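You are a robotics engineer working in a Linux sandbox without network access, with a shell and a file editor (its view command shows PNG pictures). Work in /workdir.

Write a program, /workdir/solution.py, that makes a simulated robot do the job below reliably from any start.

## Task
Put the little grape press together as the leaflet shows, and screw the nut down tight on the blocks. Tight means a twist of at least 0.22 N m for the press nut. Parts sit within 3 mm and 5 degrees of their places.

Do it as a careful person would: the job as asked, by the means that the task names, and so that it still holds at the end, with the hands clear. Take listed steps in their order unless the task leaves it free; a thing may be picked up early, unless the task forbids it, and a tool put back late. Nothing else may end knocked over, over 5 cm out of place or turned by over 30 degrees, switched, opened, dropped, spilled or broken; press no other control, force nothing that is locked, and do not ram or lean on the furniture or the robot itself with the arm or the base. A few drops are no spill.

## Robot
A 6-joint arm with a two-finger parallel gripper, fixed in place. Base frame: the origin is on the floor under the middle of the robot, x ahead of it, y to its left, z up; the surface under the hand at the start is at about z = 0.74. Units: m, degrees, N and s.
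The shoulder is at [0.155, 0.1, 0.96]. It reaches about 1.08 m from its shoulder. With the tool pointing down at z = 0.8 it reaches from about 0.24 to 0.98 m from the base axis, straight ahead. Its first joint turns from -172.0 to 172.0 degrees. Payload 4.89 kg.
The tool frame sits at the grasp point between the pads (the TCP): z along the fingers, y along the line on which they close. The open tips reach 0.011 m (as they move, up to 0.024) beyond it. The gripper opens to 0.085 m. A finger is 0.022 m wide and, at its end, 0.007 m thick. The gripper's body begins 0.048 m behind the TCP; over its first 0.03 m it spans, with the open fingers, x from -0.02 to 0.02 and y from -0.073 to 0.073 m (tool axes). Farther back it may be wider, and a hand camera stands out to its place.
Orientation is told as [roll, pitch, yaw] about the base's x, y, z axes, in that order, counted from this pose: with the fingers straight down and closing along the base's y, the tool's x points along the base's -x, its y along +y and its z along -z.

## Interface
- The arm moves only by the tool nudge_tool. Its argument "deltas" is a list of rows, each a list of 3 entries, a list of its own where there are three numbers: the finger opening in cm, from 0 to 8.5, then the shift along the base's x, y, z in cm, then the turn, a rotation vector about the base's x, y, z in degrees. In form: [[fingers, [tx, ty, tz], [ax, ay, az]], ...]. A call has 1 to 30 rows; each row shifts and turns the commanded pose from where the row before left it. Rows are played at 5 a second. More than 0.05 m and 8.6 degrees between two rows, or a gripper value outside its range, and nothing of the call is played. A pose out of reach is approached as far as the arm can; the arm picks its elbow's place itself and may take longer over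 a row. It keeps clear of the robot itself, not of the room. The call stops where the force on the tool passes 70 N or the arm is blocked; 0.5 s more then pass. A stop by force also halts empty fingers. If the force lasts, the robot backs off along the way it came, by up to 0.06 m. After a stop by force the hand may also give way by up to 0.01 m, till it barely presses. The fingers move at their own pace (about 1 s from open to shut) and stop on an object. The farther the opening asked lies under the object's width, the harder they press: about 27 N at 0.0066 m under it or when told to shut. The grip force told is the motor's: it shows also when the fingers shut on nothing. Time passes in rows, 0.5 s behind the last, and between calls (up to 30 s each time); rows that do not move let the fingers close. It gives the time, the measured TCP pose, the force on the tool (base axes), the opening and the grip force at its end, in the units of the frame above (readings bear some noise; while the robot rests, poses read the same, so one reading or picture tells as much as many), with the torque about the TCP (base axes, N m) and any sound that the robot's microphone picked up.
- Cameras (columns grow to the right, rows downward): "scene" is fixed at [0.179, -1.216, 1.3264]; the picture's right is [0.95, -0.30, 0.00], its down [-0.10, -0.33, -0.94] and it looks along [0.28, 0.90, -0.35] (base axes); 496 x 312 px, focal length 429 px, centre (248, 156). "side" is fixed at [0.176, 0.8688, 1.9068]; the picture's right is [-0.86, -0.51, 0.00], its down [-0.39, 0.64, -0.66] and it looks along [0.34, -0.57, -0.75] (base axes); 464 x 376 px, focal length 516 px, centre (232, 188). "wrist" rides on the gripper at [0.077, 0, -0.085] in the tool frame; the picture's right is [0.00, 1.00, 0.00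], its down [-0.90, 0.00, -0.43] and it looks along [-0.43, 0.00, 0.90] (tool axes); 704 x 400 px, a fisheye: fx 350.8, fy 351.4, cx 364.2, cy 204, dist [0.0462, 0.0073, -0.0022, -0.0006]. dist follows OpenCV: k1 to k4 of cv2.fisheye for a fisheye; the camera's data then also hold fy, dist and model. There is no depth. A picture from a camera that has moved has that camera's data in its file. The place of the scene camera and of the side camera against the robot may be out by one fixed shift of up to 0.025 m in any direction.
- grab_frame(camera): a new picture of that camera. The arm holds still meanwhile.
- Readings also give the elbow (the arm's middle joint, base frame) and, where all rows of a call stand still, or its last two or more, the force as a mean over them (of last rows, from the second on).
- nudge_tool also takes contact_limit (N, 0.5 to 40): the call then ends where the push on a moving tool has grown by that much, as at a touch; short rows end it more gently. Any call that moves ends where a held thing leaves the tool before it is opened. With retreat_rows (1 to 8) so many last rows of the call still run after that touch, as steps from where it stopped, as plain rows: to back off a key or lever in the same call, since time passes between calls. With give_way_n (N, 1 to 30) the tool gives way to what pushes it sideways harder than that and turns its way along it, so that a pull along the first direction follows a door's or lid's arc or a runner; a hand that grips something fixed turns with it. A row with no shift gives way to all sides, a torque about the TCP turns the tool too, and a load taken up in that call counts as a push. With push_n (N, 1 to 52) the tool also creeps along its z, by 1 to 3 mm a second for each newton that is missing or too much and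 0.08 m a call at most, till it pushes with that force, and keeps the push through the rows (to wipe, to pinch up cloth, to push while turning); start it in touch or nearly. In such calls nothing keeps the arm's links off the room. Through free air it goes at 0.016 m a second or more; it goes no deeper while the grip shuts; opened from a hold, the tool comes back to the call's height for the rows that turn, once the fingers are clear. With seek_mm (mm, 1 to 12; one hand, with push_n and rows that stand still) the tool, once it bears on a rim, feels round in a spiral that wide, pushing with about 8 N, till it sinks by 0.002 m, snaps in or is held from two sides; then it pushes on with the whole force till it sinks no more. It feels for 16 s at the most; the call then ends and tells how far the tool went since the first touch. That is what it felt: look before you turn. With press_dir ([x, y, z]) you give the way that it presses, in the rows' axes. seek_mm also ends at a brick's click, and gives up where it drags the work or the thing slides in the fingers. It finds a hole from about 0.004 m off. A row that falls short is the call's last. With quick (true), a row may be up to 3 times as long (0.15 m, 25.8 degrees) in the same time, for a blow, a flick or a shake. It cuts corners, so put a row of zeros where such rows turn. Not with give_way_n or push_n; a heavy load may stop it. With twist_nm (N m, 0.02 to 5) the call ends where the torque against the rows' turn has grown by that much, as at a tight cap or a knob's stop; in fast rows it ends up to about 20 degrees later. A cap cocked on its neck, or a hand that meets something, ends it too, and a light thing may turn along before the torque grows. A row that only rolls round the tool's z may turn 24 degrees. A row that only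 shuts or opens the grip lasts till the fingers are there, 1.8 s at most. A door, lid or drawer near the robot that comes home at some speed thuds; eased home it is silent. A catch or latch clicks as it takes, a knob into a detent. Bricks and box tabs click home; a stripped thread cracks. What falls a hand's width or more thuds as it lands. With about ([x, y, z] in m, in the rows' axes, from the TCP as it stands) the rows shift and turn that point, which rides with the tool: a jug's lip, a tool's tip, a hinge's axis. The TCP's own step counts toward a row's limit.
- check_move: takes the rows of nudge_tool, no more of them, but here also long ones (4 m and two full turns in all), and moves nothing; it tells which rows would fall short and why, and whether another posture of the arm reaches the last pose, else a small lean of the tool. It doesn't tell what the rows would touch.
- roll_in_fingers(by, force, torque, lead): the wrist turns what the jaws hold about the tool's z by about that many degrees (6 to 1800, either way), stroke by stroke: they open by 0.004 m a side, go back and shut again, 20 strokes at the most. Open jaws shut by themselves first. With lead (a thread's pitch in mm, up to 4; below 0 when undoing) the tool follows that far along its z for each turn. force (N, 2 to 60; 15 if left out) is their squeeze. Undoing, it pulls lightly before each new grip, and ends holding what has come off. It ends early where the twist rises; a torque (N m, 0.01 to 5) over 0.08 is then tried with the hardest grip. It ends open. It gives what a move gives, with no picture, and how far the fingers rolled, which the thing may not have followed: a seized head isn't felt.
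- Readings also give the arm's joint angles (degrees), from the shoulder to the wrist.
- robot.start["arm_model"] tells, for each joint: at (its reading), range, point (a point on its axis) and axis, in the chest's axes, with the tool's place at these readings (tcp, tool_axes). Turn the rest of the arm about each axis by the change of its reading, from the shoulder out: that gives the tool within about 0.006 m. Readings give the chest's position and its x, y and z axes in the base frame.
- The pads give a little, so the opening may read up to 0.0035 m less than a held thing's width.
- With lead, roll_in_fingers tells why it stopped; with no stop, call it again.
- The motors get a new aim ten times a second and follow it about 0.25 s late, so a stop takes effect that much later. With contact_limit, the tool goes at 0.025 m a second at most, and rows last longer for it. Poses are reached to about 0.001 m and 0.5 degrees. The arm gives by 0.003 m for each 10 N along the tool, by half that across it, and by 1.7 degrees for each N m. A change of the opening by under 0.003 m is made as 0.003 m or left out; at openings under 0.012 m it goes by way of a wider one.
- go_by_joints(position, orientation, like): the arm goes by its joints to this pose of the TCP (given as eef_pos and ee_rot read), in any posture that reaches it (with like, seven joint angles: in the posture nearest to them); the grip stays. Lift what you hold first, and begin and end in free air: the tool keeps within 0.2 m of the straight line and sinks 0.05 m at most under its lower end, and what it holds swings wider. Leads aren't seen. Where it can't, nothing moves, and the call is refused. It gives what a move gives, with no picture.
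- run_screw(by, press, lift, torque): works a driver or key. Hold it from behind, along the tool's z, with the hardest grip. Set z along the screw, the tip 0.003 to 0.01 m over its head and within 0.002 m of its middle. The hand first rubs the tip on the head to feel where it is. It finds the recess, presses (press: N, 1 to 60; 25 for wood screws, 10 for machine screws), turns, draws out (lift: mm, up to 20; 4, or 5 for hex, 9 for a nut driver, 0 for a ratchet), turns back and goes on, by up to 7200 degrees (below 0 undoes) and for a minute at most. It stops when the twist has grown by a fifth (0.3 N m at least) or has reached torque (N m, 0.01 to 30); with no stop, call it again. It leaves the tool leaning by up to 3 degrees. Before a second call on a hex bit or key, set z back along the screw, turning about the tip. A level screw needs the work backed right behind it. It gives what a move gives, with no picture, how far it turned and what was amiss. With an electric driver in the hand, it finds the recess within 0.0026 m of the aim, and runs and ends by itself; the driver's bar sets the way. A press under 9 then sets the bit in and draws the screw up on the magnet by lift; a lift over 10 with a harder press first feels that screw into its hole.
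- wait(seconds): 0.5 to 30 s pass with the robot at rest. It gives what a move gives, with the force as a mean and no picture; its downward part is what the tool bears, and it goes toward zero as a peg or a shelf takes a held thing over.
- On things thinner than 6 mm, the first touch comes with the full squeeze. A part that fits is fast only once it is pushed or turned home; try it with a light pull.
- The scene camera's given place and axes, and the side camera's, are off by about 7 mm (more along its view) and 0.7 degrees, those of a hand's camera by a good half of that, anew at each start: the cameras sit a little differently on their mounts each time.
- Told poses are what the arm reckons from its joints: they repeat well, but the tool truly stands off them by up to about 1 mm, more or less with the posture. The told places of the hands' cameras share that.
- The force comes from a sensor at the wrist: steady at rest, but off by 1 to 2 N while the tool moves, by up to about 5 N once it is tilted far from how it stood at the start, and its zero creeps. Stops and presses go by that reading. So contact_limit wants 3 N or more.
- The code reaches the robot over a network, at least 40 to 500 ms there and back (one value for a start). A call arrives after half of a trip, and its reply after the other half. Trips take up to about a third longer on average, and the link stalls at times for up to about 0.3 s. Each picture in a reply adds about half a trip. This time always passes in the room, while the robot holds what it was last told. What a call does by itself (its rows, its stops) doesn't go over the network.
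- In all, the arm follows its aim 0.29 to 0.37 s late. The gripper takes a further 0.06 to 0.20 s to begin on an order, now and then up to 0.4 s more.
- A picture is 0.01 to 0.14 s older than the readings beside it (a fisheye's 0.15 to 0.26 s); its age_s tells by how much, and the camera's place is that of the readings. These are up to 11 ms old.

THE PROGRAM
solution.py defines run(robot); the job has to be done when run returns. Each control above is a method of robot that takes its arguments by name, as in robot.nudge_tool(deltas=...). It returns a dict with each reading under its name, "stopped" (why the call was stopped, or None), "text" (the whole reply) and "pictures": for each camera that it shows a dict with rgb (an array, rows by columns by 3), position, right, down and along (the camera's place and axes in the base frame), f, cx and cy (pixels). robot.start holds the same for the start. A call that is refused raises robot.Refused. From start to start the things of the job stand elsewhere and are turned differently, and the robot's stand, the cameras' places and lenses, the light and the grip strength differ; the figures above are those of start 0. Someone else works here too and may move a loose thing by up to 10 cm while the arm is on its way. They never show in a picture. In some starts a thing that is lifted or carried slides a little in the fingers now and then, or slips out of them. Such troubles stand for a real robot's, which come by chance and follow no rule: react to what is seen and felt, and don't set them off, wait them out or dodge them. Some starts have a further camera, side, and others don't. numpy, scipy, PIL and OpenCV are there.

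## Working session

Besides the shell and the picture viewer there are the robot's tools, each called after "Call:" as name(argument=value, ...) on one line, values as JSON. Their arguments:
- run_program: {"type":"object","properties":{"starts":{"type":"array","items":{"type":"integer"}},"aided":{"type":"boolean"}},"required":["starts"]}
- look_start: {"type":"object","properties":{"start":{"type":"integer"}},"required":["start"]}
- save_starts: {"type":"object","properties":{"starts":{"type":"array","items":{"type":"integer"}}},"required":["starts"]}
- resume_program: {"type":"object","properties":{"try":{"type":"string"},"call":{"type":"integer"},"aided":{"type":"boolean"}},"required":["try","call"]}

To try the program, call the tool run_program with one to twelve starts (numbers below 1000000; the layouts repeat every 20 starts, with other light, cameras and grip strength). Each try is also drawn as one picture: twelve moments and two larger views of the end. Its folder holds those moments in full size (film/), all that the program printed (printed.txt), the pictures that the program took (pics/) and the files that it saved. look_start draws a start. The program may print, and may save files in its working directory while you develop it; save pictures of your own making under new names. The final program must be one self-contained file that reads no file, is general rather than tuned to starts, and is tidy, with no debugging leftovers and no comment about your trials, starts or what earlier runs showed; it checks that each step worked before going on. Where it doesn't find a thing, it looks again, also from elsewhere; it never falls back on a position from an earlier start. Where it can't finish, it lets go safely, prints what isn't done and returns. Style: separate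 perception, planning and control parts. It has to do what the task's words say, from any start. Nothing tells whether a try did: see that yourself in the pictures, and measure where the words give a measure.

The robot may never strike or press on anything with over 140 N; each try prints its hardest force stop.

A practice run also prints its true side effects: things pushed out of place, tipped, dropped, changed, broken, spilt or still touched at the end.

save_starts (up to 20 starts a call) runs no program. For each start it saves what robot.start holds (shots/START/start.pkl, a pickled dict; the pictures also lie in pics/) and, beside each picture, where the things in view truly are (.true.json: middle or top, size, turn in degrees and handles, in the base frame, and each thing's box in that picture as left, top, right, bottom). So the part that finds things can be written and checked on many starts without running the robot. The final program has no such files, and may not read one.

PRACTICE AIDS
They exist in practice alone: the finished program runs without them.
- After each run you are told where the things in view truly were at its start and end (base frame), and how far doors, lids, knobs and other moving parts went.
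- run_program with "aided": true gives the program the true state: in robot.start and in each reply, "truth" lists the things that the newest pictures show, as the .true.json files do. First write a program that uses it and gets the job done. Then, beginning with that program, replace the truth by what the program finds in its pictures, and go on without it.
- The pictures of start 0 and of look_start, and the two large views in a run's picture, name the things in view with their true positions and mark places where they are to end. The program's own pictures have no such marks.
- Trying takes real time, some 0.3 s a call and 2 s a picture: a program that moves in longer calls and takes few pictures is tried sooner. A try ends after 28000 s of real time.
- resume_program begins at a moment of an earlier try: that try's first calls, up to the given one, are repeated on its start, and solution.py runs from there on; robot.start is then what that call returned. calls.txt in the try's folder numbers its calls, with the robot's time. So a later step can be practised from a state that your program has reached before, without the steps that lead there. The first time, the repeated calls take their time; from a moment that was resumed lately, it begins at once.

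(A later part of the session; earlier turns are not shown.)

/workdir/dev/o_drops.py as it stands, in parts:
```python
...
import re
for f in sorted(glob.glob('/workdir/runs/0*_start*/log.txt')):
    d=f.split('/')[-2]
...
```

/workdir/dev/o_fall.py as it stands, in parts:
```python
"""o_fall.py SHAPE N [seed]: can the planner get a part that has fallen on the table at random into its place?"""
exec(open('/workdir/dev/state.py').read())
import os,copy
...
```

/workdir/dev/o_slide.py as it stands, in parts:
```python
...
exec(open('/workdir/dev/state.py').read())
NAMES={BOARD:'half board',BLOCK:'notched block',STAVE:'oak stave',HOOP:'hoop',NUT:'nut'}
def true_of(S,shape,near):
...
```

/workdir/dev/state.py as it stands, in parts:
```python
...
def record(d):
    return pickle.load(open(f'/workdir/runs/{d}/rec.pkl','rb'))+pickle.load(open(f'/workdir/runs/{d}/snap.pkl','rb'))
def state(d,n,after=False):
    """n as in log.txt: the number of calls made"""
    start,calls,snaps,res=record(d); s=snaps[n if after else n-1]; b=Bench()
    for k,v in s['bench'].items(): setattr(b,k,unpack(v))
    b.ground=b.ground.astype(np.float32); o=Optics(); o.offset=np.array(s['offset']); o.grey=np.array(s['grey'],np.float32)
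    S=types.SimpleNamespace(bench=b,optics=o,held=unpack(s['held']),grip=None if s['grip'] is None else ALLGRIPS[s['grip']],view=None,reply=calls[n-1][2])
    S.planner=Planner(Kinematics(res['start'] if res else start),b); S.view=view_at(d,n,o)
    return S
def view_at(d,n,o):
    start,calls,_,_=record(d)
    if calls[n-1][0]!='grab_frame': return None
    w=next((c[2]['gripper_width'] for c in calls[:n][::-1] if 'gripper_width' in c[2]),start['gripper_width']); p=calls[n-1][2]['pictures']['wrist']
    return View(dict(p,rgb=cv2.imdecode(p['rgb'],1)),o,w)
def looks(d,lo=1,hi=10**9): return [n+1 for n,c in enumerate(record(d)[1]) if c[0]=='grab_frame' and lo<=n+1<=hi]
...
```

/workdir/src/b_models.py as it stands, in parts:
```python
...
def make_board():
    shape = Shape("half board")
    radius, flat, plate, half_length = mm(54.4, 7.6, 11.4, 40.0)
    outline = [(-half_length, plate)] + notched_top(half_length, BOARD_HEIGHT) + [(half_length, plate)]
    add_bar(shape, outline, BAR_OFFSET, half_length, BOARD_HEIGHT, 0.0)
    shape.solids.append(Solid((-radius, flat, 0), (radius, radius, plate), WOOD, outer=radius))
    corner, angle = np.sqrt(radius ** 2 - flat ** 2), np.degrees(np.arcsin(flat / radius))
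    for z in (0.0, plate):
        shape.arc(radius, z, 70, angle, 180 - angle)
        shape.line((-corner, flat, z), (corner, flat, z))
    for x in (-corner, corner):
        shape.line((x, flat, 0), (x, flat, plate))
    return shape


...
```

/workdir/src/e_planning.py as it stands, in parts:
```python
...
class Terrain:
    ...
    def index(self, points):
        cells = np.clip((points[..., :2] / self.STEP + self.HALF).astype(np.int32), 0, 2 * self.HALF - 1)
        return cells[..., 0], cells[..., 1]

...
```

```bash
cd /workdir && cat > dev/o_locset.py <<'E'
"""Collect the recorded looks for lost parts, with the true places: tmp/loc/*.pkl"""
exec(open('/workdir/dev/state.py').read())
import os,re
os.makedirs('/workdir/tmp/loc',exist_ok=True)
TN={'stave':'oak stave','block':'notched block','half board':'half board'}
for f in sorted(glob.glob('/workdir/runs/0*_start*/log.txt')):
    d=f.split('/')[-2]
    if int(d[:3])<int(sys.argv[1]) or not os.path.exists(f.replace('log.txt','snap.pkl')): continue
    seen=set(); L=open(f).read().splitlines()
    for l in L:
        m=re.match(r' *(\d+) +locate (stave|block|half board) ',l)
        if not m or (m[1],m[2]) in seen: continue
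        seen.add((m[1],m[2])); n=int(m[1]); start,calls,snaps,res=record(d)
        if calls[n-1][0]!='grab_frame' or 'truth' not in calls[n-1][2]: continue
        S=state(d,n); ks=[]
        for k in looks(d,n-25,n)[::-1][:5]:
            v=view_at(d,k,S.optics); p=v.eye+.32*v.told[:3,2]
            if ks and np.linalg.norm(p-spot)>.012: break
            spot=p if not ks else spot; ks.append(k)
        if len(ks)<2: continue
        T={}
        for k in ks:
            for t in calls[k-1][2]['truth']:
                if t['name']==TN[m[2]]: T[tuple(t['centre'])]=t
        known=[p for p in S.bench.loose+S.bench.fitted if p.shape.name==m[2]]
        lost=[t for c,t in T.items() if all(np.linalg.norm(p.middle-c)>.008 for p in known)]
        pics=[(calls[k-1][2]['pictures']['wrist'],view_at(d,k,S.optics).opening) for k in ks[::-1]]
        pickle.dump(dict(snap=snaps[n-1],pics=pics,lost=lost,shape=m[2],spot=spot,line=l,start={k:v for k,v in (res['start'] if res else start).items() if k!='pictures'}),open(f'/workdir/tmp/loc/{d}_{n:04d}_{m[2][:3]}.pkl','wb'))
        print(d,n,m[2],len(ks),[(t['centre'],t['tilt'],round(np.linalg.norm((t['centre']-spot)[:2]),2)) for t in lost],l[l.index('locate'):][:70],flush=True)
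E
python3 dev/o_locset.py 25 | cut -c1-220
```

```text
025_start18 112 block 5 [([0.502, -0.192, 0.749], 90, np.float64(0.15))] locate block 0.814 [485.3 -197.8 747.7 | 60.0 82.1 82.1]
025_start18 145 block 5 [([0.505, -0.2, 0.749], 90, np.float64(0.01))] locate block 0.792 [523.8 -193.5 747.9 | 77.2 -55.1 -55.1]
025_start18 251 stave 5 [([0.56, 0.175, 0.798], 0, np.float64(0.0))] locate stave 0.653 [560.1 174.8 746.7 | -0.0 0.0 88.9]
025_start20 52 half board 5 [([0.418, 0.01, 0.758], 0, np.float64(0.07))] locate half board 0.761 [448.4 18.2 739.1 | 0.0 -0.0 106.8]
025_start20 154 stave 5 [([0.563, 0.19, 0.798], 0, np.float64(0.01))] locate stave 0.723 [562.8 190.0 747.0 | -0.0 -0.0 86.7]
026_start23 97 block 5 [([0.827, -0.181, 0.749], 90, np.float64(0.04))] locate block 0.809 [816.5 -165.3 747.8 | 86.6 28.7 28.7]
026_start23 132 block 5 [([0.534, -0.009, 0.749], 90, np.float64(0.06))] locate block 0.806 [540.2 9.2 748.2 | 89.1 -14.6 -14.6]
026_start23 244 stave 5 [([0.572, 0.114, 0.745], 90, np.float64(0.13))] locate stave 0.809 [522.4 106.4 743.5 | 65.0 75.6 75.6]
026_start23 345 stave 5 [([0.572, 0.114, 0.745], 90, np.float64(0.0))] locate stave 0.881 [522.5 106.1 744.6 | 64.2 77.4 74.6]
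026_start23 357 stave 5 [([0.572, 0.114, 0.745], 90, np.float64(0.0))] locate stave 0.832 [522.6 106.3 743.7 | 64.7 76.0 76.0]
026_start23 369 stave 5 [([0.572, 0.114, 0.745], 90, np.float64(0.0))] locate stave 0.782 [522.6 106.4 743.9 | 64.7 75.9 75.9]
026_start23 381 stave 5 [([0.572, 0.114, 0.745], 90, np.float64(0.0))] locate stave 0.842 [522.6 106.5 744.4 | 64.0 77.2 74.0]
026_start23 393 stave 5 [([0.572, 0.114, 0.745], 90, np.float64(0.0))] locate stave 0.813 [522.6 106.3 744.2 | 64.6 76.1 76.1]
026_start23 405 stave 5 [([0.572, 0.114, 0.745], 90, np.float64(0.0))] locate stave 0.82 [522.8 106.0 744.0 | 64.2 77.3 75.2]
026_start23 417 stave 5 [([0.572, 0.114, 0.745], 90, np.float64(0.0))] locate stave 0.808 [522.8 106.3 743.5 | 64.7 76.0 76.0]
026_start23 429 stave 5 [([0.572, 0.114, 0.745], 90, np.float64(0.0))] locate stave 0.808 [522.6 106.1 744.3 | 64.6 76.2 76.2]
026_start23 441 stave 5 [([0.572, 0.114, 0.745], 90, np.float64(0.0))] locate stave 0.806 [522.6 105.8 743.8 | 64.5 76.2 76.2]
026_start23 453 stave 5 [([0.572, 0.114, 0.745], 90, np.float64(0.0))] locate stave 0.796 [621.6 121.2 743.5 | 72.9 -63.3 -63.3]
026_start23 465 stave 5 [([0.572, 0.114, 0.745], 90, np.float64(0.0))] locate stave 0.813 [522.6 106.6 743.8 | 64.8 75.9 75.9]
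026_start23 477 stave 5 [([0.572, 0.114, 0.745], 90, np.float64(0.0))] locate stave 0.801 [522.6 106.9 743.9 | 65.1 75.5 75.5]
026_start23 489 stave 5 [([0.572, 0.114, 0.745], 90, np.float64(0.0))] locate stave 0.826 [522.3 106.6 743.2 | 64.9 75.7 75.7]
027_start23 40 stave 5 [([0.572, 0.114, 0.745], 90, np.float64(0.0))] locate stave 0.852 [522.8 106.6 744.0 | 64.8 75.9 75.9]
027_start23 59 stave 5 [([0.535, 0.078, 0.745], 90, np.float64(0.05))] locate stave 0.884 [585.4 76.6 743.6 | 68.5 -70.4 -70.4]
028_start28 111 block 5 [([0.638, -0.387, 0.759], 0, np.float64(0.07))] locate block 0.844 [637.2 -386.7 738.4 | -0.0 -0.0 142.0]
028_start28 162 stave 5 [([0.568, -0.321, 0.758], 90, np.float64(0.19))] locate stave 0.771 [613.1 -300.6 757.4 | 114.2 24.0 -114.2]
028_start28 211 stave 5 [([0.34, -0.139, 0.005], 90, np.float64(0.19))] locate stave 0 None
028_start28 251 stave 5 [([0.34, -0.139, 0.005], 90, np.float64(0.37))] locate stave 0 None
028_start28 262 stave 5 [([0.34, -0.139, 0.005], 90, np.float64(0.34))] locate stave 0.433 [534.3 161.6 745.2 | 0.0 0.0 70.6]
028_start28 404 stave 5 [([0.34, -0.139, 0.005], 90, np.float64(0.37))] locate stave 0 None
028_start28 415 stave 5 [([0.34, -0.139, 0.005], 90, np.float64(0.34))] locate stave 0.342 [531.8 155.1 745.8 | 0.0 0.0 67.4]
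028_start28 456 stave 5 [([0.34, -0.139, 0.005], 90, np.float64(0.37))] locate stave 0 None
028_start28 467 stave 4 [([0.34, -0.139, 0.005], 90, np.float64(0.34))] locate stave 0.347 [532.1 155.4 743.8 | 0.0 -0.0 67.6]
028_start28 508 stave 5 [([0.34, -0.139, 0.005], 90, np.float64(0.37))] locate stave 0 None
028_start28 519 stave 5 [([0.34, -0.139, 0.005], 90, np.float64(0.34))] locate stave 0.312 [550.7 82.7 746.3 | 0.0 -0.0 68.2]
028_start28 560 stave 5 [([0.34, -0.139, 0.005], 90, np.float64(0.37))] locate stave 0 None
028_start28 571 stave 5 [([0.34, -0.139, 0.005], 90, np.float64(0.34))] locate stave 0.338 [550.5 83.1 747.2 | 0.0 -0.0 67.9]
028_start28 612 stave 5 [([0.34, -0.139, 0.005], 90, np.float64(0.37))] locate stave 0 None
028_start28 623 stave 5 [([0.34, -0.139, 0.005], 90, np.float64(0.34))] locate stave 0.364 [550.6 82.7 747.2 | 0.0 -0.0 68.3]
028_start28 664 stave 4 [([0.34, -0.139, 0.005], 90, np.float64(0.37))] locate stave 0 None
028_start28 675 stave 4 [([0.34, -0.139, 0.005], 90, np.float64(0.34))] locate stave 0.378 [512.5 109.5 745.7 | -1.1 -0.2 68.1]
028_start28 716 stave 5 [([0.34, -0.139, 0.005], 90, np.float64(0.37))] locate stave 0 None
028_start28 727 stave 5 [([0.34, -0.139, 0.005], 90, np.float64(0.34))] locate stave 0.38 [550.7 83.3 747.7 | 0.0 -0.0 68.0]
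028_start28 768 stave 5 [([0.34, -0.139, 0.005], 90, np.float64(0.37))] locate stave 0 None
028_start28 779 stave 5 [([0.34, -0.139, 0.005], 90, np.float64(0.34))] locate stave 0.335 [550.5 83.1 746.6 | 0.0 0.0 68.1]
028_start28 820 stave 5 [([0.34, -0.139, 0.005], 90, np.float64(0.37))] locate stave 0 None
028_start28 831 stave 5 [([0.34, -0.139, 0.005], 90, np.float64(0.34))] locate stave 0.332 [550.8 83.2 746.7 | 0.0 -0.0 68.3]
028_start28 872 stave 5 [([0.34, -0.139, 0.005], 90, np.float64(0.37))] locate stave 0 None
028_start28 883 stave 5 [([0.34, -0.139, 0.005], 90, np.float64(0.34))] locate stave 0.329 [479.2 142.3 744.5 | 0.0 0.0 68.1]
028_start28 924 stave 5 [([0.34, -0.139, 0.005], 90, np.float64(0.37))] locate stave 0 None
028_start28 935 stave 5 [([0.34, -0.139, 0.005], 90, np.float64(0.34))] locate stave 0.33 [550.7 83.5 747.0 | 0.0 -0.0 68.3]
028_start28 976 stave 5 [([0.34, -0.139, 0.005], 90, np.float64(0.37))] locate stave 0 None
028_start28 987 stave 5 [([0.34, -0.139, 0.005], 90, np.float64(0.34))] locate stave 0.315 [550.7 83.1 746.6 | 0.0 -0.0 68.2]
028_start28 1028 stave 5 [([0.34, -0.139, 0.005], 90, np.float64(0.37))] locate stave 0 None
028_start28 1039 stave 4 [([0.34, -0.139, 0.005], 90, np.float64(0.34))] locate stave 0.367 [575.8 145.8 746.2 | 0.2 -0.2 68.4]
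028_start30 99 block 5 [([0.698, -0.116, 0.749], 90, np.float64(0.07))] locate block 0.799 [692.1 -98.3 747.3 | 89.1 15.3 15.3]
028_start30 146 block 5 [([0.69, -0.316, 0.749], 90, np.float64(0.07))] locate block 0.847 [678.1 -300.5 747.7 | 86.5 29.4 29.4]
028_start30 266 stave 5 [([0.683, 0.24, 0.758], 90, np.float64(0.1))] locate stave 0.696 [722.3 272.9 756.5 | 31.0 -86.1 31.0]
028_start30 382 block 5 [] locate block 0.242 [608.9 45.2 846.2 | -0.0 -0.0 93.7]
028_start30 422 block 5 [([0.609, 0.045, 0.866], 0, np.float64(0.04)), ([0.664, 0.049, 0.866], 180, np.float64(0.01))] locate block 0 None
028_start30 433 block 5 [([0.635, 0.076, 0.834], 0, np.float64(0.28)), ([0.609, 0.045, 0.866], 0, np.float64(0.31)), ([0.638, 0.02, 0.834], 0, np.float64(0.33)), ([0.664, 0.049, 0.866], 180, np.float64(0.31))] locate blo
028_start30 474 block 5 [([0.635, 0.076, 0.834], 0, np.float64(0.03)), ([0.609, 0.045, 0.866], 0, np.float64(0.04)), ([0.638, 0.02, 0.834], 0, np.float64(0.03)), ([0.664, 0.049, 0.866], 180, np.float64(0.02))] locate blo
028_start30 485 block 5 [([0.635, 0.076, 0.834], 0, np.float64(0.28)), ([0.609, 0.045, 0.866], 0, np.float64(0.31)), ([0.638, 0.02, 0.834], 0, np.float64(0.33)), ([0.664, 0.049, 0.866], 180, np.float64(0.31))] locate blo
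028_start30 526 block 5 [([0.635, 0.076, 0.834], 0, np.float64(0.03)), ([0.609, 0.045, 0.866], 0, np.float64(0.04)), ([0.638, 0.02, 0.834], 0, np.float64(0.03)), ([0.664, 0.049, 0.866], 180, np.float64(0.01))] locate blo
028_start30 537 block 5 [([0.635, 0.076, 0.834], 0, np.float64(0.28)), ([0.609, 0.045, 0.866], 0, np.float64(0.31)), ([0.638, 0.02, 0.834], 0, np.float64(0.33)), ([0.664, 0.049, 0.866], 180, np.float64(0.31))] locate blo
028_start30 578 block 5 [([0.635, 0.076, 0.834], 0, np.float64(0.03)), ([0.609, 0.045, 0.866], 0, np.float64(0.04)), ([0.638, 0.02, 0.834], 0, np.float64(0.03)), ([0.664, 0.049, 0.866], 180, np.float64(0.02))] locate blo
028_start30 589 block 5 [([0.635, 0.076, 0.834], 0, np.float64(0.28)), ([0.609, 0.045, 0.866], 0, np.float64(0.31)), ([0.638, 0.02, 0.834], 0, np.float64(0.33)), ([0.664, 0.049, 0.866], 180, np.float64(0.31))] locate blo
028_start30 630 block 5 [([0.635, 0.076, 0.834], 0, np.float64(0.03)), ([0.609, 0.045, 0.866], 0, np.float64(0.04)), ([0.638, 0.02, 0.834], 0, np.float64(0.03)), ([0.664, 0.049, 0.866], 180, np.float64(0.02))] locate blo
028_start30 641 block 5 [([0.635, 0.076, 0.834], 0, np.float64(0.28)), ([0.609, 0.045, 0.866], 0, np.float64(0.31)), ([0.638, 0.02, 0.834], 0, np.float64(0.33)), ([0.664, 0.049, 0.866], 180, np.float64(0.31))] locate blo
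028_start30 682 block 5 [([0.635, 0.076, 0.834], 0, np.float64(0.03)), ([0.609, 0.045, 0.866], 0, np.float64(0.04)), ([0.638, 0.02, 0.834], 0, np.float64(0.03)), ([0.664, 0.049, 0.866], 180, np.float64(0.01))] locate blo
028_start30 693 block 5 [([0.635, 0.076, 0.834], 0, np.float64(0.28)), ([0.609, 0.045, 0.866], 0, np.float64(0.31)), ([0.638, 0.02, 0.834], 0, np.float64(0.33)), ([0.664, 0.049, 0.866], 180, np.float64(0.31))] locate blo
028_start30 734 block 5 [([0.635, 0.076, 0.834], 0, np.float64(0.03)), ([0.609, 0.045, 0.866], 0, np.float64(0.04)), ([0.638, 0.02, 0.834], 0, np.float64(0.03)), ([0.664, 0.049, 0.866], 180, np.float64(0.02))] locate blo
028_start30 745 block 5 [([0.635, 0.076, 0.834], 0, np.float64(0.28)), ([0.609, 0.045, 0.866], 0, np.float64(0.31)), ([0.638, 0.02, 0.834], 0, np.float64(0.33)), ([0.664, 0.049, 0.866], 180, np.float64(0.31))] locate blo
028_start30 786 block 5 [([0.635, 0.076, 0.834], 0, np.float64(0.03)), ([0.609, 0.045, 0.866], 0, np.float64(0.04)), ([0.638, 0.02, 0.834], 0, np.float64(0.03)), ([0.664, 0.049, 0.866], 180, np.float64(0.01))] locate blo
028_start30 797 block 5 [([0.635, 0.076, 0.834], 0, np.float64(0.28)), ([0.609, 0.045, 0.866], 0, np.float64(0.31)), ([0.638, 0.02, 0.834], 0, np.float64(0.33)), ([0.664, 0.049, 0.866], 180, np.float64(0.31))] locate blo
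028_start30 838 block 5 [([0.635, 0.076, 0.834], 0, np.float64(0.03)), ([0.609, 0.045, 0.866], 0, np.float64(0.04)), ([0.638, 0.02, 0.834], 0, np.float64(0.03)), ([0.664, 0.049, 0.866], 180, np.float64(0.02))] locate blo
028_start30 849 block 5 [([0.635, 0.076, 0.834], 0, np.float64(0.28)), ([0.609, 0.045, 0.866], 0, np.float64(0.31)), ([0.638, 0.02, 0.834], 0, np.float64(0.33)), ([0.664, 0.049, 0.866], 180, np.float64(0.31))] locate blo
028_start30 890 block 5 [([0.635, 0.076, 0.834], 0, np.float64(0.03)), ([0.609, 0.045, 0.866], 0, np.float64(0.04)), ([0.638, 0.02, 0.834], 0, np.float64(0.03)), ([0.664, 0.049, 0.866], 180, np.float64(0.02))] locate blo
028_start30 901 block 5 [([0.635, 0.076, 0.834], 0, np.float64(0.28)), ([0.609, 0.045, 0.866], 0, np.float64(0.31)), ([0.638, 0.02, 0.834], 0, np.float64(0.33)), ([0.664, 0.049, 0.866], 180, np.float64(0.31))] locate blo
028_start30 942 block 5 [([0.635, 0.076, 0.834], 0, np.float64(0.03)), ([0.609, 0.045, 0.866], 0, np.float64(0.04)), ([0.638, 0.02, 0.834], 0, np.float64(0.03)), ([0.664, 0.049, 0.866], 180, np.float64(0.01))] locate blo
028_start30 953 block 5 [([0.635, 0.076, 0.834], 0, np.float64(0.28)), ([0.609, 0.045, 0.866], 0, np.float64(0.31)), ([0.638, 0.02, 0.834], 0, np.float64(0.33)), ([0.664, 0.049, 0.866], 180, np.float64(0.31))] locate blo
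028_start30 994 block 5 [([0.635, 0.076, 0.834], 0, np.float64(0.03)), ([0.609, 0.045, 0.866], 0, np.float64(0.04)), ([0.638, 0.02, 0.834], 0, np.float64(0.03)), ([0.664, 0.049, 0.866], 180, np.float64(0.02))] locate blo
028_start30 1005 block 5 [([0.635, 0.076, 0.834], 0, np.float64(0.28)), ([0.609, 0.045, 0.866], 0, np.float64(0.31)), ([0.638, 0.02, 0.834], 0, np.float64(0.33)), ([0.664, 0.049, 0.866], 180, np.float64(0.31))] locate bl
028_start30 1046 block 5 [([0.635, 0.076, 0.834], 0, np.float64(0.03)), ([0.609, 0.045, 0.866], 0, np.float64(0.04)), ([0.638, 0.02, 0.834], 0, np.float64(0.03)), ([0.664, 0.049, 0.866], 180, np.float64(0.02))] locate bl
028_start30 1057 block 5 [([0.635, 0.076, 0.834], 0, np.float64(0.28)), ([0.609, 0.045, 0.866], 0, np.float64(0.31)), ([0.638, 0.02, 0.834], 0, np.float64(0.33)), ([0.664, 0.049, 0.866], 180, np.float64(0.31))] locate bl
028_start31 52 half board 5 [([0.577, -0.262, 0.758], 0, np.float64(0.06))] locate half board 0.759 [552.9 -280.6 739.3 | 0.0 -0.0 -52.1]
028_start31 86 half board 5 [([0.603, -0.159, 0.758], 0, np.float64(0.05))] locate half board 0.705 [618.7 -185.5 738.9 | -0.0 -0.0 29.9]
028_start31 176 stave 5 [([0.616, 0.138, 0.776], 48, np.float64(0.02))] locate stave 0.764 [632.2 105.2 809.2 | -130.2 -29.7 12.6]
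028_start31 320 stave 5 [([0.556, 0.116, 0.745], 90, np.float64(0.04))] locate stave 0.786 [536.8 162.7 743.4 | 88.7 17.6 17.6]
028_start31 340 stave 5 [([0.551, 0.158, 0.758], 74, np.float64(0.08))] locate stave 0.787 [510.6 132.4 741.6 | -67.3 36.3 -50.0]
028_start32 69 half board 5 [([0.601, 0.229, 0.758], 0, np.float64(0.04))] locate half board 0.754 [579.2 206.6 738.8 | 0.0 -0.0 -45.7]
028_start32 130 block 5 [([0.715, 0.159, 0.759], 0, np.float64(0.0))] locate block 0.843 [715.3 157.9 776.7 | -174.9 42.4 -0.0]
028_start32 203 block 5 [([0.486, 0.488, 0.836], 45, np.float64(0.37)), ([0.677, 0.082, 0.749], 90, np.float64(0.08))] locate block 0.807 [680.7 99.8 748.0 | 89.8 -7.3 -7.3]
028_start32 285 block 5 [] locate block 0.383 [479.4 494.2 834.0 | -121.6 -53.5 24.8]
028_start32 325 block 5 [] locate block 0.281 [491.3 443.9 844.0 | -0.0 0.0 139.0]
028_start32 346 block 5 [] locate block 0.845 [527.3 532.0 818.5 | -59.3 93.7 -120.0]
028_start32 483 stave 5 [([0.597, 0.559, 0.745], 90, np.float64(0.09))] locate stave 0.781 [646.8 552.8 744.3 | 65.8 -74.4 -74.4]
028_start33 111 block 5 [([0.506, -0.181, 0.759], 0, np.float64(0.07))] locate block 0.887 [506.5 -180.1 738.7 | -0.0 -0.0 100.6]
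028_start33 325 block 3 [] locate block 0.286 [583.6 12.2 845.8 | 0.0 0.0 87.1]
028_start33 365 block 3 [([0.64, 0.009, 0.866], 0, np.float64(0.04)), ([0.584, 0.012, 0.866], 0, np.float64(0.02))] locate block 0.343 [583.5 12.1 845.8 | -0.0 -0.0 87.2]
028_start33 376 block 5 [([0.61, -0.017, 0.834], 0, np.float64(0.28)), ([0.64, 0.009, 0.866], 0, np.float64(0.26)), ([0.614, 0.038, 0.834], 0, np.float64(0.22)), ([0.584, 0.012, 0.866], 0, np.float64(0.24))] locate block
028_start33 417 block 5 [([0.61, -0.017, 0.834], 0, np.float64(0.03)), ([0.64, 0.009, 0.866], 0, np.float64(0.04)), ([0.614, 0.038, 0.834], 0, np.float64(0.03)), ([0.584, 0.012, 0.866], 0, np.float64(0.02))] locate block
028_start33 428 block 5 [([0.61, -0.017, 0.834], 0, np.float64(0.28)), ([0.64, 0.009, 0.866], 0, np.float64(0.26)), ([0.614, 0.038, 0.834], 0, np.float64(0.22)), ([0.584, 0.012, 0.866], 0, np.float64(0.24))] locate block
< truncated lines 103-108 >
...)), ([0.614, 0.038, 0.834], 0, np.float64(0.22)), ([0.584, 0.012, 0.866], 0, np.float64(0.24))] locate block
028_start33 625 block 3 [([0.61, -0.017, 0.834], 0, np.float64(0.03)), ([0.64, 0.009, 0.866], 0, np.float64(0.04)), ([0.614, 0.038, 0.834], 0, np.float64(0.03)), ([0.584, 0.012, 0.866], 0, np.float64(0.02))] locate block
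028_start33 636 block 3 [([0.61, -0.017, 0.834], 0, np.float64(0.28)), ([0.64, 0.009, 0.866], 0, np.float64(0.26)), ([0.614, 0.038, 0.834], 0, np.float64(0.22)), ([0.584, 0.012, 0.866], 0, np.float64(0.24))] locate block
028_start33 677 block 5 [([0.61, -0.017, 0.834], 0, np.float64(0.03)), ([0.64, 0.009, 0.866], 0, np.float64(0.04)), ([0.614, 0.038, 0.834], 0, np.float64(0.03)), ([0.584, 0.012, 0.866], 0, np.float64(0.02))] locate block
028_start33 688 block 5 [([0.61, -0.017, 0.834], 0, np.float64(0.28)), ([0.64, 0.009, 0.866], 0, np.float64(0.26)), ([0.614, 0.038, 0.834], 0, np.float64(0.22)), ([0.584, 0.012, 0.866], 0, np.float64(0.24))] locate block
028_start33 729 block 3 [([0.61, -0.017, 0.834], 0, np.float64(0.03)), ([0.64, 0.009, 0.866], 0, np.float64(0.03)), ([0.614, 0.038, 0.834], 0, np.float64(0.03)), ([0.584, 0.012, 0.866], 0, np.float64(0.02))] locate block
028_start33 740 block 5 [([0.61, -0.017, 0.834], 0, np.float64(0.28)), ([0.64, 0.009, 0.866], 0, np.float64(0.26)), ([0.614, 0.038, 0.834], 0, np.float64(0.22)), ([0.584, 0.012, 0.866], 0, np.float64(0.24))] locate block
028_start33 781 block 2 [([0.61, -0.017, 0.834], 0, np.float64(0.03)), ([0.64, 0.009, 0.866], 0, np.float64(0.03)), ([0.614, 0.038, 0.834], 0, np.float64(0.03)), ([0.584, 0.012, 0.866], 0, np.float64(0.02))] locate block
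028_start33 792 block 5 [([0.61, -0.017, 0.834], 0, np.float64(0.28)), ([0.64, 0.009, 0.866], 0, np.float64(0.26)), ([0.614, 0.038, 0.834], 0, np.float64(0.22)), ([0.584, 0.012, 0.866], 0, np.float64(0.24))] locate block
028_start33 833 block 5 [([0.61, -0.017, 0.834], 0, np.float64(0.03)), ([0.64, 0.009, 0.866], 0, np.float64(0.04)), ([0.614, 0.038, 0.834], 0, np.float64(0.03)), ([0.584, 0.012, 0.866], 0, np.float64(0.02))] locate block
028_start33 844 block 5 [([0.61, -0.017, 0.834], 0, np.float64(0.28)), ([0.64, 0.009, 0.866], 0, np.float64(0.26)), ([0.614, 0.038, 0.834], 0, np.float64(0.22)), ([0.584, 0.012, 0.866], 0, np.float64(0.24))] locate block
028_start33 885 block 5 [([0.61, -0.017, 0.834], 0, np.float64(0.03)), ([0.64, 0.009, 0.866], 0, np.float64(0.04)), ([0.614, 0.038, 0.834], 0, np.float64(0.03)), ([0.584, 0.012, 0.866], 0, np.float64(0.02))] locate block
028_start33 896 block 3 [([0.61, -0.017, 0.834], 0, np.float64(0.28)), ([0.64, 0.009, 0.866], 0, np.float64(0.26)), ([0.614, 0.038, 0.834], 0, np.float64(0.22)), ([0.584, 0.012, 0.866], 0, np.float64(0.24))] locate block
028_start33 937 block 5 [([0.61, -0.017, 0.834], 0, np.float64(0.03)), ([0.64, 0.009, 0.866], 0, np.float64(0.04)), ([0.614, 0.038, 0.834], 0, np.float64(0.03)), ([0.584, 0.012, 0.866], 0, np.float64(0.02))] locate block
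028_start33 948 block 5 [([0.61, -0.017, 0.834], 0, np.float64(0.28)), ([0.64, 0.009, 0.866], 0, np.float64(0.26)), ([0.614, 0.038, 0.834], 0, np.float64(0.22)), ([0.584, 0.012, 0.866], 0, np.float64(0.24))] locate block
028_start33 989 block 3 [([0.61, -0.017, 0.834], 0, np.float64(0.03)), ([0.64, 0.009, 0.866], 0, np.float64(0.03)), ([0.614, 0.038, 0.834], 0, np.float64(0.03)), ([0.584, 0.012, 0.866], 0, np.float64(0.02))] locate block
028_start33 1000 block 5 [([0.61, -0.017, 0.834], 0, np.float64(0.27)), ([0.64, 0.009, 0.866], 0, np.float64(0.26)), ([0.614, 0.038, 0.834], 0, np.float64(0.22)), ([0.584, 0.012, 0.866], 0, np.float64(0.24))] locate bloc
029_start37 62 half board 5 [([0.064, -0.69, 0.758], 0, np.float64(0.07))] locate half board 0.791 [49.1 -662.1 739.1 | -0.0 0.0 -152.7]
029_start40 111 block 5 [([0.433, -0.243, 0.759], 0, np.float64(0.0))] locate block 0.796 [433.5 -241.7 739.5 | 0.0 -0.0 -50.0]
030_start29 53 half board 4 [([0.725, 0.647, 0.758], 0, np.float64(0.06))] locate half board 0.306 [734.2 652.3 780.6 | 48.0 -68.1 121.9]
030_start29 135 half board 5 [([0.604, 0.629, 0.807], 11, np.float64(0.01))] locate half board 0.747 [578.6 605.8 793.8 | -10.2 2.9 -47.6]
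030_start29 184 block 3 [([0.514, 0.656, 0.813], 122, np.float64(0.03))] locate block 0.847 [500.4 666.0 802.3 | 53.6 27.5 47.1]
030_start29 301 block 2 [([0.505, 0.376, 0.749], 90, np.float64(0.06))] locate block 0.823 [509.8 357.6 747.5 | 16.1 -119.0 -119.0]
030_start29 463 stave 5 [([0.396, 0.68, 0.745], 90, np.float64(0.02))] locate stave 0.751 [371.7 636.4 743.9 | 31.4 112.5 111.5]
030_start29 524 stave 3 [([0.446, 0.771, 0.745], 90, np.float64(0.07))] locate stave 0.769 [422.7 727.6 744.0 | 28.8 112.5 110.9]
030_start30 99 block 5 [([0.728, -0.109, 0.749], 90, np.float64(0.07))] locate block 0.82 [736.3 -126.3 747.9 | 25.6 -113.2 -113.2]
030_start30 146 block 5 [([0.598, -0.261, 0.749], 90, np.float64(0.05))] locate block 0.787 [582.0 -251.0 747.8 | 81.8 44.5 44.5]
030_start30 267 stave 5 [([0.733, 0.243, 0.745], 90, np.float64(0.13))] locate stave 0.881 [688.7 220.0 744.1 | 54.9 89.9 89.2]
030_start32 69 half board 5 [([0.601, 0.228, 0.758], 0, np.float64(0.06))] locate half board 0.761 [575.6 208.9 739.4 | 0.0 -0.0 -53.7]
030_start32 131 block 5 [([0.714, 0.161, 0.759], 0, np.float64(0.0))] locate block 0.852 [714.4 159.9 738.9 | 0.0 -0.0 -24.6]
030_start32 165 block 5 [([0.606, 0.266, 0.749], 90, np.float64(0.05))] locate block 0.84 [589.6 255.3 748.0 | 52.0 91.2 91.2]
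030_start32 185 block 5 [([0.623, 0.236, 0.749], 90, np.float64(0.02))] locate block 0.824 [640.0 244.3 748.2 | 79.9 -49.2 -49.2]
030_start32 255 stave 5 [([0.615, 0.353, 0.745], 90, np.float64(0.09))] locate stave 0.735 [578.7 318.4 744.2 | 43.4 99.4 99.4]
030_start32 376 stave 5 [([0.538, 0.281, 0.745], 90, np.float64(0.07))] locate stave 0.698 [574.4 314.0 744.6 | 85.4 -38.4 -36.8]
030_start32 409 stave 5 [([0.551, 0.521, 0.828], 146, np.float64(0.02))] locate stave 0.791 [536.0 496.4 867.7 | 47.7 157.3 48.7]
030_start33 51 half board 3 [([0.659, -0.273, 0.758], 0, np.float64(0.09))] locate half board 0.782 [674.9 -299.6 738.4 | -0.0 -0.0 30.5]
030_start33 128 block 5 [([0.512, -0.197, 0.759], 0, np.float64(0.09))] locate block 0.88 [512.2 -196.3 738.8 | -0.0 -0.0 101.7]
030_start35 69 half board 5 [([0.61, -0.398, 0.759], 115, np.float64(0.06))] locate half board 0.807 [582.0 -406.9 736.6 | 75.3 102.0 65.6]
030_start35 96 half board 5 [([0.586, -0.307, 0.758], 0, np.float64(0.01))] locate half board 0.808 [612.5 -291.4 739.0 | -0.0 0.0 120.6]
030_start35 130 block 5 [([0.895, 0.186, 0.749], 90, np.float64(0.21))] locate block 0.807 [884.5 169.9 747.1 | 32.3 108.4 108.4]
030_start35 179 block 5 [([0.692, -0.282, 0.749], 90, np.float64(0.1))] locate block 0.784 [700.0 -265.7 747.8 | 88.3 -20.7 -20.7]
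030_start35 228 block 5 [([0.566, -0.374, 0.749], 90, np.float64(0.05))] locate block 0.842 [583.9 -370.5 747.5 | 75.1 -59.3 -59.3]
030_start35 396 stave 5 [([0.7, 0.047, 0.841], 32, np.float64(0.02))] locate stave 0.507 [652.4 209.9 747.0 | -0.0 0.0 92.7]
030_start35 414 stave 5 [([0.7, 0.047, 0.841], 32, np.float64(0.16))] locate stave 0.425 [648.4 293.0 746.9 | 0.0 0.0 93.5]
030_start35 454 stave 5 [([0.7, 0.047, 0.841], 32, np.float64(0.06))] locate stave 0 None
030_start35 465 stave 5 [([0.7, 0.047, 0.841], 32, np.float64(0.23))] locate stave 0.374 [692.4 295.6 746.2 | -0.0 -0.0 92.6]
030_start35 500 stave 5 [([0.701, 0.048, 0.839], 36, np.float64(0.03))] locate stave 0.474 [652.2 206.6 746.3 | -0.7 -1.1 93.1]
030_start35 518 stave 5 [([0.701, 0.048, 0.839], 36, np.float64(0.16))] locate stave 0.394 [648.7 293.4 746.4 | -0.0 0.0 93.9]
030_start35 558 stave 5 [([0.701, 0.048, 0.839], 36, np.float64(0.06))] locate stave 0 None
030_start35 569 stave 5 [([0.701, 0.048, 0.839], 36, np.float64(0.23))] locate stave 0.396 [648.6 292.8 747.6 | -0.0 0.0 93.6]
030_start35 604 stave 5 [([0.702, 0.048, 0.839], 36, np.float64(0.03))] locate stave 0.43 [650.8 208.2 745.6 | 0.0 -0.0 93.5]
030_start35 644 stave 5 [([0.702, 0.048, 0.839], 36, np.float64(0.06))] locate stave 0 None
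030_start35 655 stave 5 [([0.702, 0.048, 0.839], 36, np.float64(0.23))] locate stave 0.466 [648.6 292.8 746.9 | 0.0 0.0 93.4]
030_start35 706 stave 5 [([0.702, 0.048, 0.838], 36, np.float64(0.25))] locate stave 0.443 [691.4 294.4 747.0 | -0.0 0.0 93.2]
030_start35 746 stave 5 [([0.702, 0.048, 0.838], 36, np.float64(0.06))] locate stave 0 None
030_start35 757 stave 5 [([0.702, 0.048, 0.838], 36, np.float64(0.23))] locate stave 0.43 [693.5 293.6 746.2 | -0.7 -0.2 93.1]
030_start35 781 stave 5 [([0.724, 0.178, 0.764], 111, np.float64(0.15)), ([0.702, 0.048, 0.838], 36, np.float64(0.03))] locate stave 0.445 [651.4 206.6 746.4 | 0.0 -0.0 93.1]
030_start35 822 stave 5 [([0.724, 0.178, 0.764], 111, np.float64(0.01)), ([0.702, 0.048, 0.838], 36, np.float64(0.13))] locate stave 0.348 [704.6 131.7 756.3 | -48.6 46.9 27.3]
030_start35 834 stave 5 [([0.724, 0.178, 0.764], 111, np.float64(0.18)), ([0.702, 0.048, 0.838], 36, np.float64(0.06))] locate stave 0.349 [723.4 147.4 737.5 | -18.4 -2.4 62.0]
030_start35 845 stave 5 [([0.724, 0.178, 0.764], 111, np.float64(0.1)), ([0.702, 0.048, 0.838], 36, np.float64(0.23))] locate stave 0.413 [648.6 293.1 747.2 | -0.0 0.0 92.9]
030_start35 883 stave 5 [([0.728, 0.163, 0.76], 109, np.float64(0.14)), ([0.702, 0.048, 0.838], 37, np.float64(0.03))] locate stave 0.461 [650.4 207.6 745.8 | 0.0 -0.0 93.6]
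030_start35 924 stave 5 [([0.728, 0.163, 0.76], 109, np.float64(0.01)), ([0.702, 0.048, 0.838], 37, np.float64(0.11))] locate stave 0.719 [713.6 116.7 741.3 | 13.9 95.5 135.8]
030_start35 936 stave 5 [([0.702, 0.048, 0.838], 37, np.float64(0.06))] locate stave 0 None
030_start35 947 stave 5 [([0.702, 0.048, 0.838], 37, np.float64(0.23))] locate stave 0.335 [739.3 262.5 745.8 | 1.6 1.5 93.0]
030_start35 968 stave 5 [([0.665, -0.003, 0.81], 81, np.float64(0.04)), ([0.702, 0.048, 0.838], 38, np.float64(0.03))] locate stave 0.779 [667.7 45.8 801.6 | 58.5 71.5 -88.0]
030_start35 1034 stave 5 [([0.702, 0.048, 0.838], 38, np.float64(0.17))] locate stave 0.453 [649.2 292.4 746.2 | 0.0 0.0 93.3]
030_start37 64 half board 5 [([0.087, -0.75, 0.758], 0, np.float64(0.01))] locate half board 0.787 [84.9 -718.3 739.0 | -0.0 0.0 -176.4]
030_start37 80 half board 5 [([0.134, -0.837, 0.758], 0, np.float64(0.1))] locate half board 0.774 [139.6 -805.7 739.0 | 0.0 0.0 169.9]
030_start37 197 stave 5 [([0.533, -0.631, 0.745], 90, np.float64(0.06))] locate stave 0.781 [526.7 -679.3 744.9 | 9.6 122.5 126.3]
030_start37 294 stave 5 [([0.533, -0.631, 0.745], 90, np.float64(0.01))] locate stave 0.766 [527.7 -680.3 747.1 | -17.8 -127.0 -123.1]
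030_start37 306 stave 5 [([0.533, -0.631, 0.745], 90, np.float64(0.01))] locate stave 0.733 [526.2 -680.2 745.1 | 8.1 123.4 123.4]
030_start37 318 stave 5 [([0.533, -0.631, 0.745], 90, np.float64(0.01))] locate stave 0.751 [527.0 -680.6 744.8 | 7.1 123.9 123.9]
030_start37 330 stave 5 [([0.533, -0.631, 0.745], 90, np.float64(0.01))] locate stave 0.688 [527.2 -679.0 742.9 | 7.2 123.9 123.9]
030_start37 342 stave 5 [([0.533, -0.631, 0.745], 90, np.float64(0.01))] locate stave 0.796 [528.2 -680.2 746.0 | 9.6 129.2 122.8]
030_start37 354 stave 5 [([0.533, -0.631, 0.745], 90, np.float64(0.01))] locate stave 0.68 [527.9 -679.6 746.2 | -19.2 -122.7 -122.7]
030_start37 366 stave 5 [([0.533, -0.631, 0.745], 90, np.float64(0.0))] locate stave 0.745 [527.5 -679.4 744.9 | -17.1 -119.1 -128.5]
030_start37 378 stave 5 [([0.533, -0.631, 0.745], 90, np.float64(0.0))] locate stave 0.8 [527.1 -679.2 746.1 | -17.5 -121.0 -127.9]
030_start37 390 stave 5 [([0.533, -0.631, 0.745], 90, np.float64(0.0))] locate stave 0.753 [527.2 -679.0 742.4 | 11.4 122.5 129.9]
030_start37 402 stave 5 [([0.533, -0.631, 0.745], 90, np.float64(0.01))] locate stave 0.728 [526.0 -680.3 742.4 | -18.6 -120.4 -129.4]
030_start37 414 stave 5 [([0.533, -0.631, 0.745], 90, np.float64(0.01))] locate stave 0.752 [527.5 -681.2 740.5 | 8.4 123.3 127.8]
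030_start37 426 stave 5 [([0.533, -0.631, 0.745], 90, np.float64(0.01))] locate stave 0.781 [528.0 -681.3 744.4 | 4.7 125.1 125.1]
030_start37 438 stave 5 [([0.533, -0.631, 0.745], 90, np.float64(0.01))] locate stave 0.786 [526.8 -680.6 744.7 | 7.3 123.8 123.8]
030_start39 70 half board 5 [([0.751, -0.048, 0.808], 11, np.float64(0.01))] locate half board 0.713 [719.2 -37.1 794.9 | -10.5 7.9 -110.0]
030_start39 118 block 5 [([0.859, -0.111, 0.749], 90, np.float64(0.07))] locate block 0.842 [866.5 -94.2 747.7 | 88.6 -18.6 -18.6]
030_start39 165 block 5 [([0.886, -0.178, 0.749], 90, np.float64(0.13))] locate block 0.817 [884.9 -197.2 747.7 | 4.4 125.2 125.2]
030_start39 296 stave 5 [([0.888, 0.041, 0.745], 90, np.float64(0.13))] locate stave 0.411 [926.7 68.6 739.6 | -84.5 -70.6 131.4]
030_start39 335 stave 5 [([0.888, 0.041, 0.745], 90, np.float64(0.0))] locate stave 0.823 [846.7 11.8 743.1 | 48.6 94.6 94.6]
030_start39 453 stave 5 [([0.791, -0.083, 0.811], 79, np.float64(0.05))] locate stave 0.705 [812.9 -39.2 798.7 | 80.3 23.5 -69.8]
030_start39 472 stave 5 [([0.783, -0.098, 0.812], 78, np.float64(0.02))] locate stave 0.762 [758.5 -139.9 822.3 | -84.6 -101.6 -104.1]
030_start39 519 stave 5 [([0.791, 0.293, 0.772], 89, np.float64(0.05))] locate stave 0.347 [830.6 318.7 756.8 | 11.0 -71.0 40.7]
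030_start39 558 stave 5 [([0.791, 0.293, 0.772], 89, np.float64(0.34))] locate stave 0.496 [679.9 145.5 747.8 | 0.0 -0.0 101.2]
030_start39 573 stave 5 [([0.791, 0.293, 0.772], 89, np.float64(0.19))] locate stave 0.397 [828.1 321.3 753.7 | 20.1 -65.7 31.7]
030_start39 613 stave 5 [([0.791, 0.293, 0.772], 89, np.float64(0.34))] locate stave 0.44 [681.8 137.2 747.6 | 0.0 -0.0 100.6]
030_start39 624 stave 5 [([0.791, 0.293, 0.772], 89, np.float64(0.11))] locate stave 0.429 [830.9 318.4 757.1 | 86.4 8.8 -108.9]
030_start39 665 stave 5 [([0.791, 0.293, 0.772], 89, np.float64(0.34))] locate stave 0.536 [680.6 144.7 747.7 | -0.0 -0.0 101.0]
030_start39 683 stave 5 [([0.791, 0.293, 0.772], 89, np.float64(0.18))] locate stave 0.39 [714.3 213.1 744.0 | -0.0 -0.0 102.0]
030_start39 723 stave 5 [([0.791, 0.293, 0.772], 89, np.float64(0.34))] locate stave 0.481 [680.2 145.4 747.8 | 0.0 -0.0 101.0]
030_start39 741 stave 5 [([0.791, 0.293, 0.772], 89, np.float64(0.18))] locate stave 0.402 [831.8 321.6 755.9 | 86.1 21.5 -116.5]
030_start39 781 stave 5 [([0.791, 0.293, 0.772], 89, np.float64(0.34))] locate stave 0.507 [680.4 145.3 747.6 | 0.0 -0.0 101.2]
030_start39 796 stave 5 [([0.791, 0.293, 0.772], 89, np.float64(0.19))] locate stave 0.405 [753.9 267.4 790.6 | -128.9 -52.4 -87.6]
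030_start39 836 stave 5 [([0.791, 0.293, 0.772], 89, np.float64(0.34))] locate stave 0.527 [680.5 145.0 747.6 | -0.0 -0.0 101.2]
030_start39 850 stave 5 [([0.791, 0.293, 0.772], 89, np.float64(0.19))] locate stave 0.373 [827.3 318.9 742.4 | 20.2 -58.4 28.4]
030_start39 890 stave 5 [([0.791, 0.293, 0.772], 89, np.float64(0.34))] locate stave 0.478 [680.6 147.1 748.1 | 0.8 -1.4 101.2]
```

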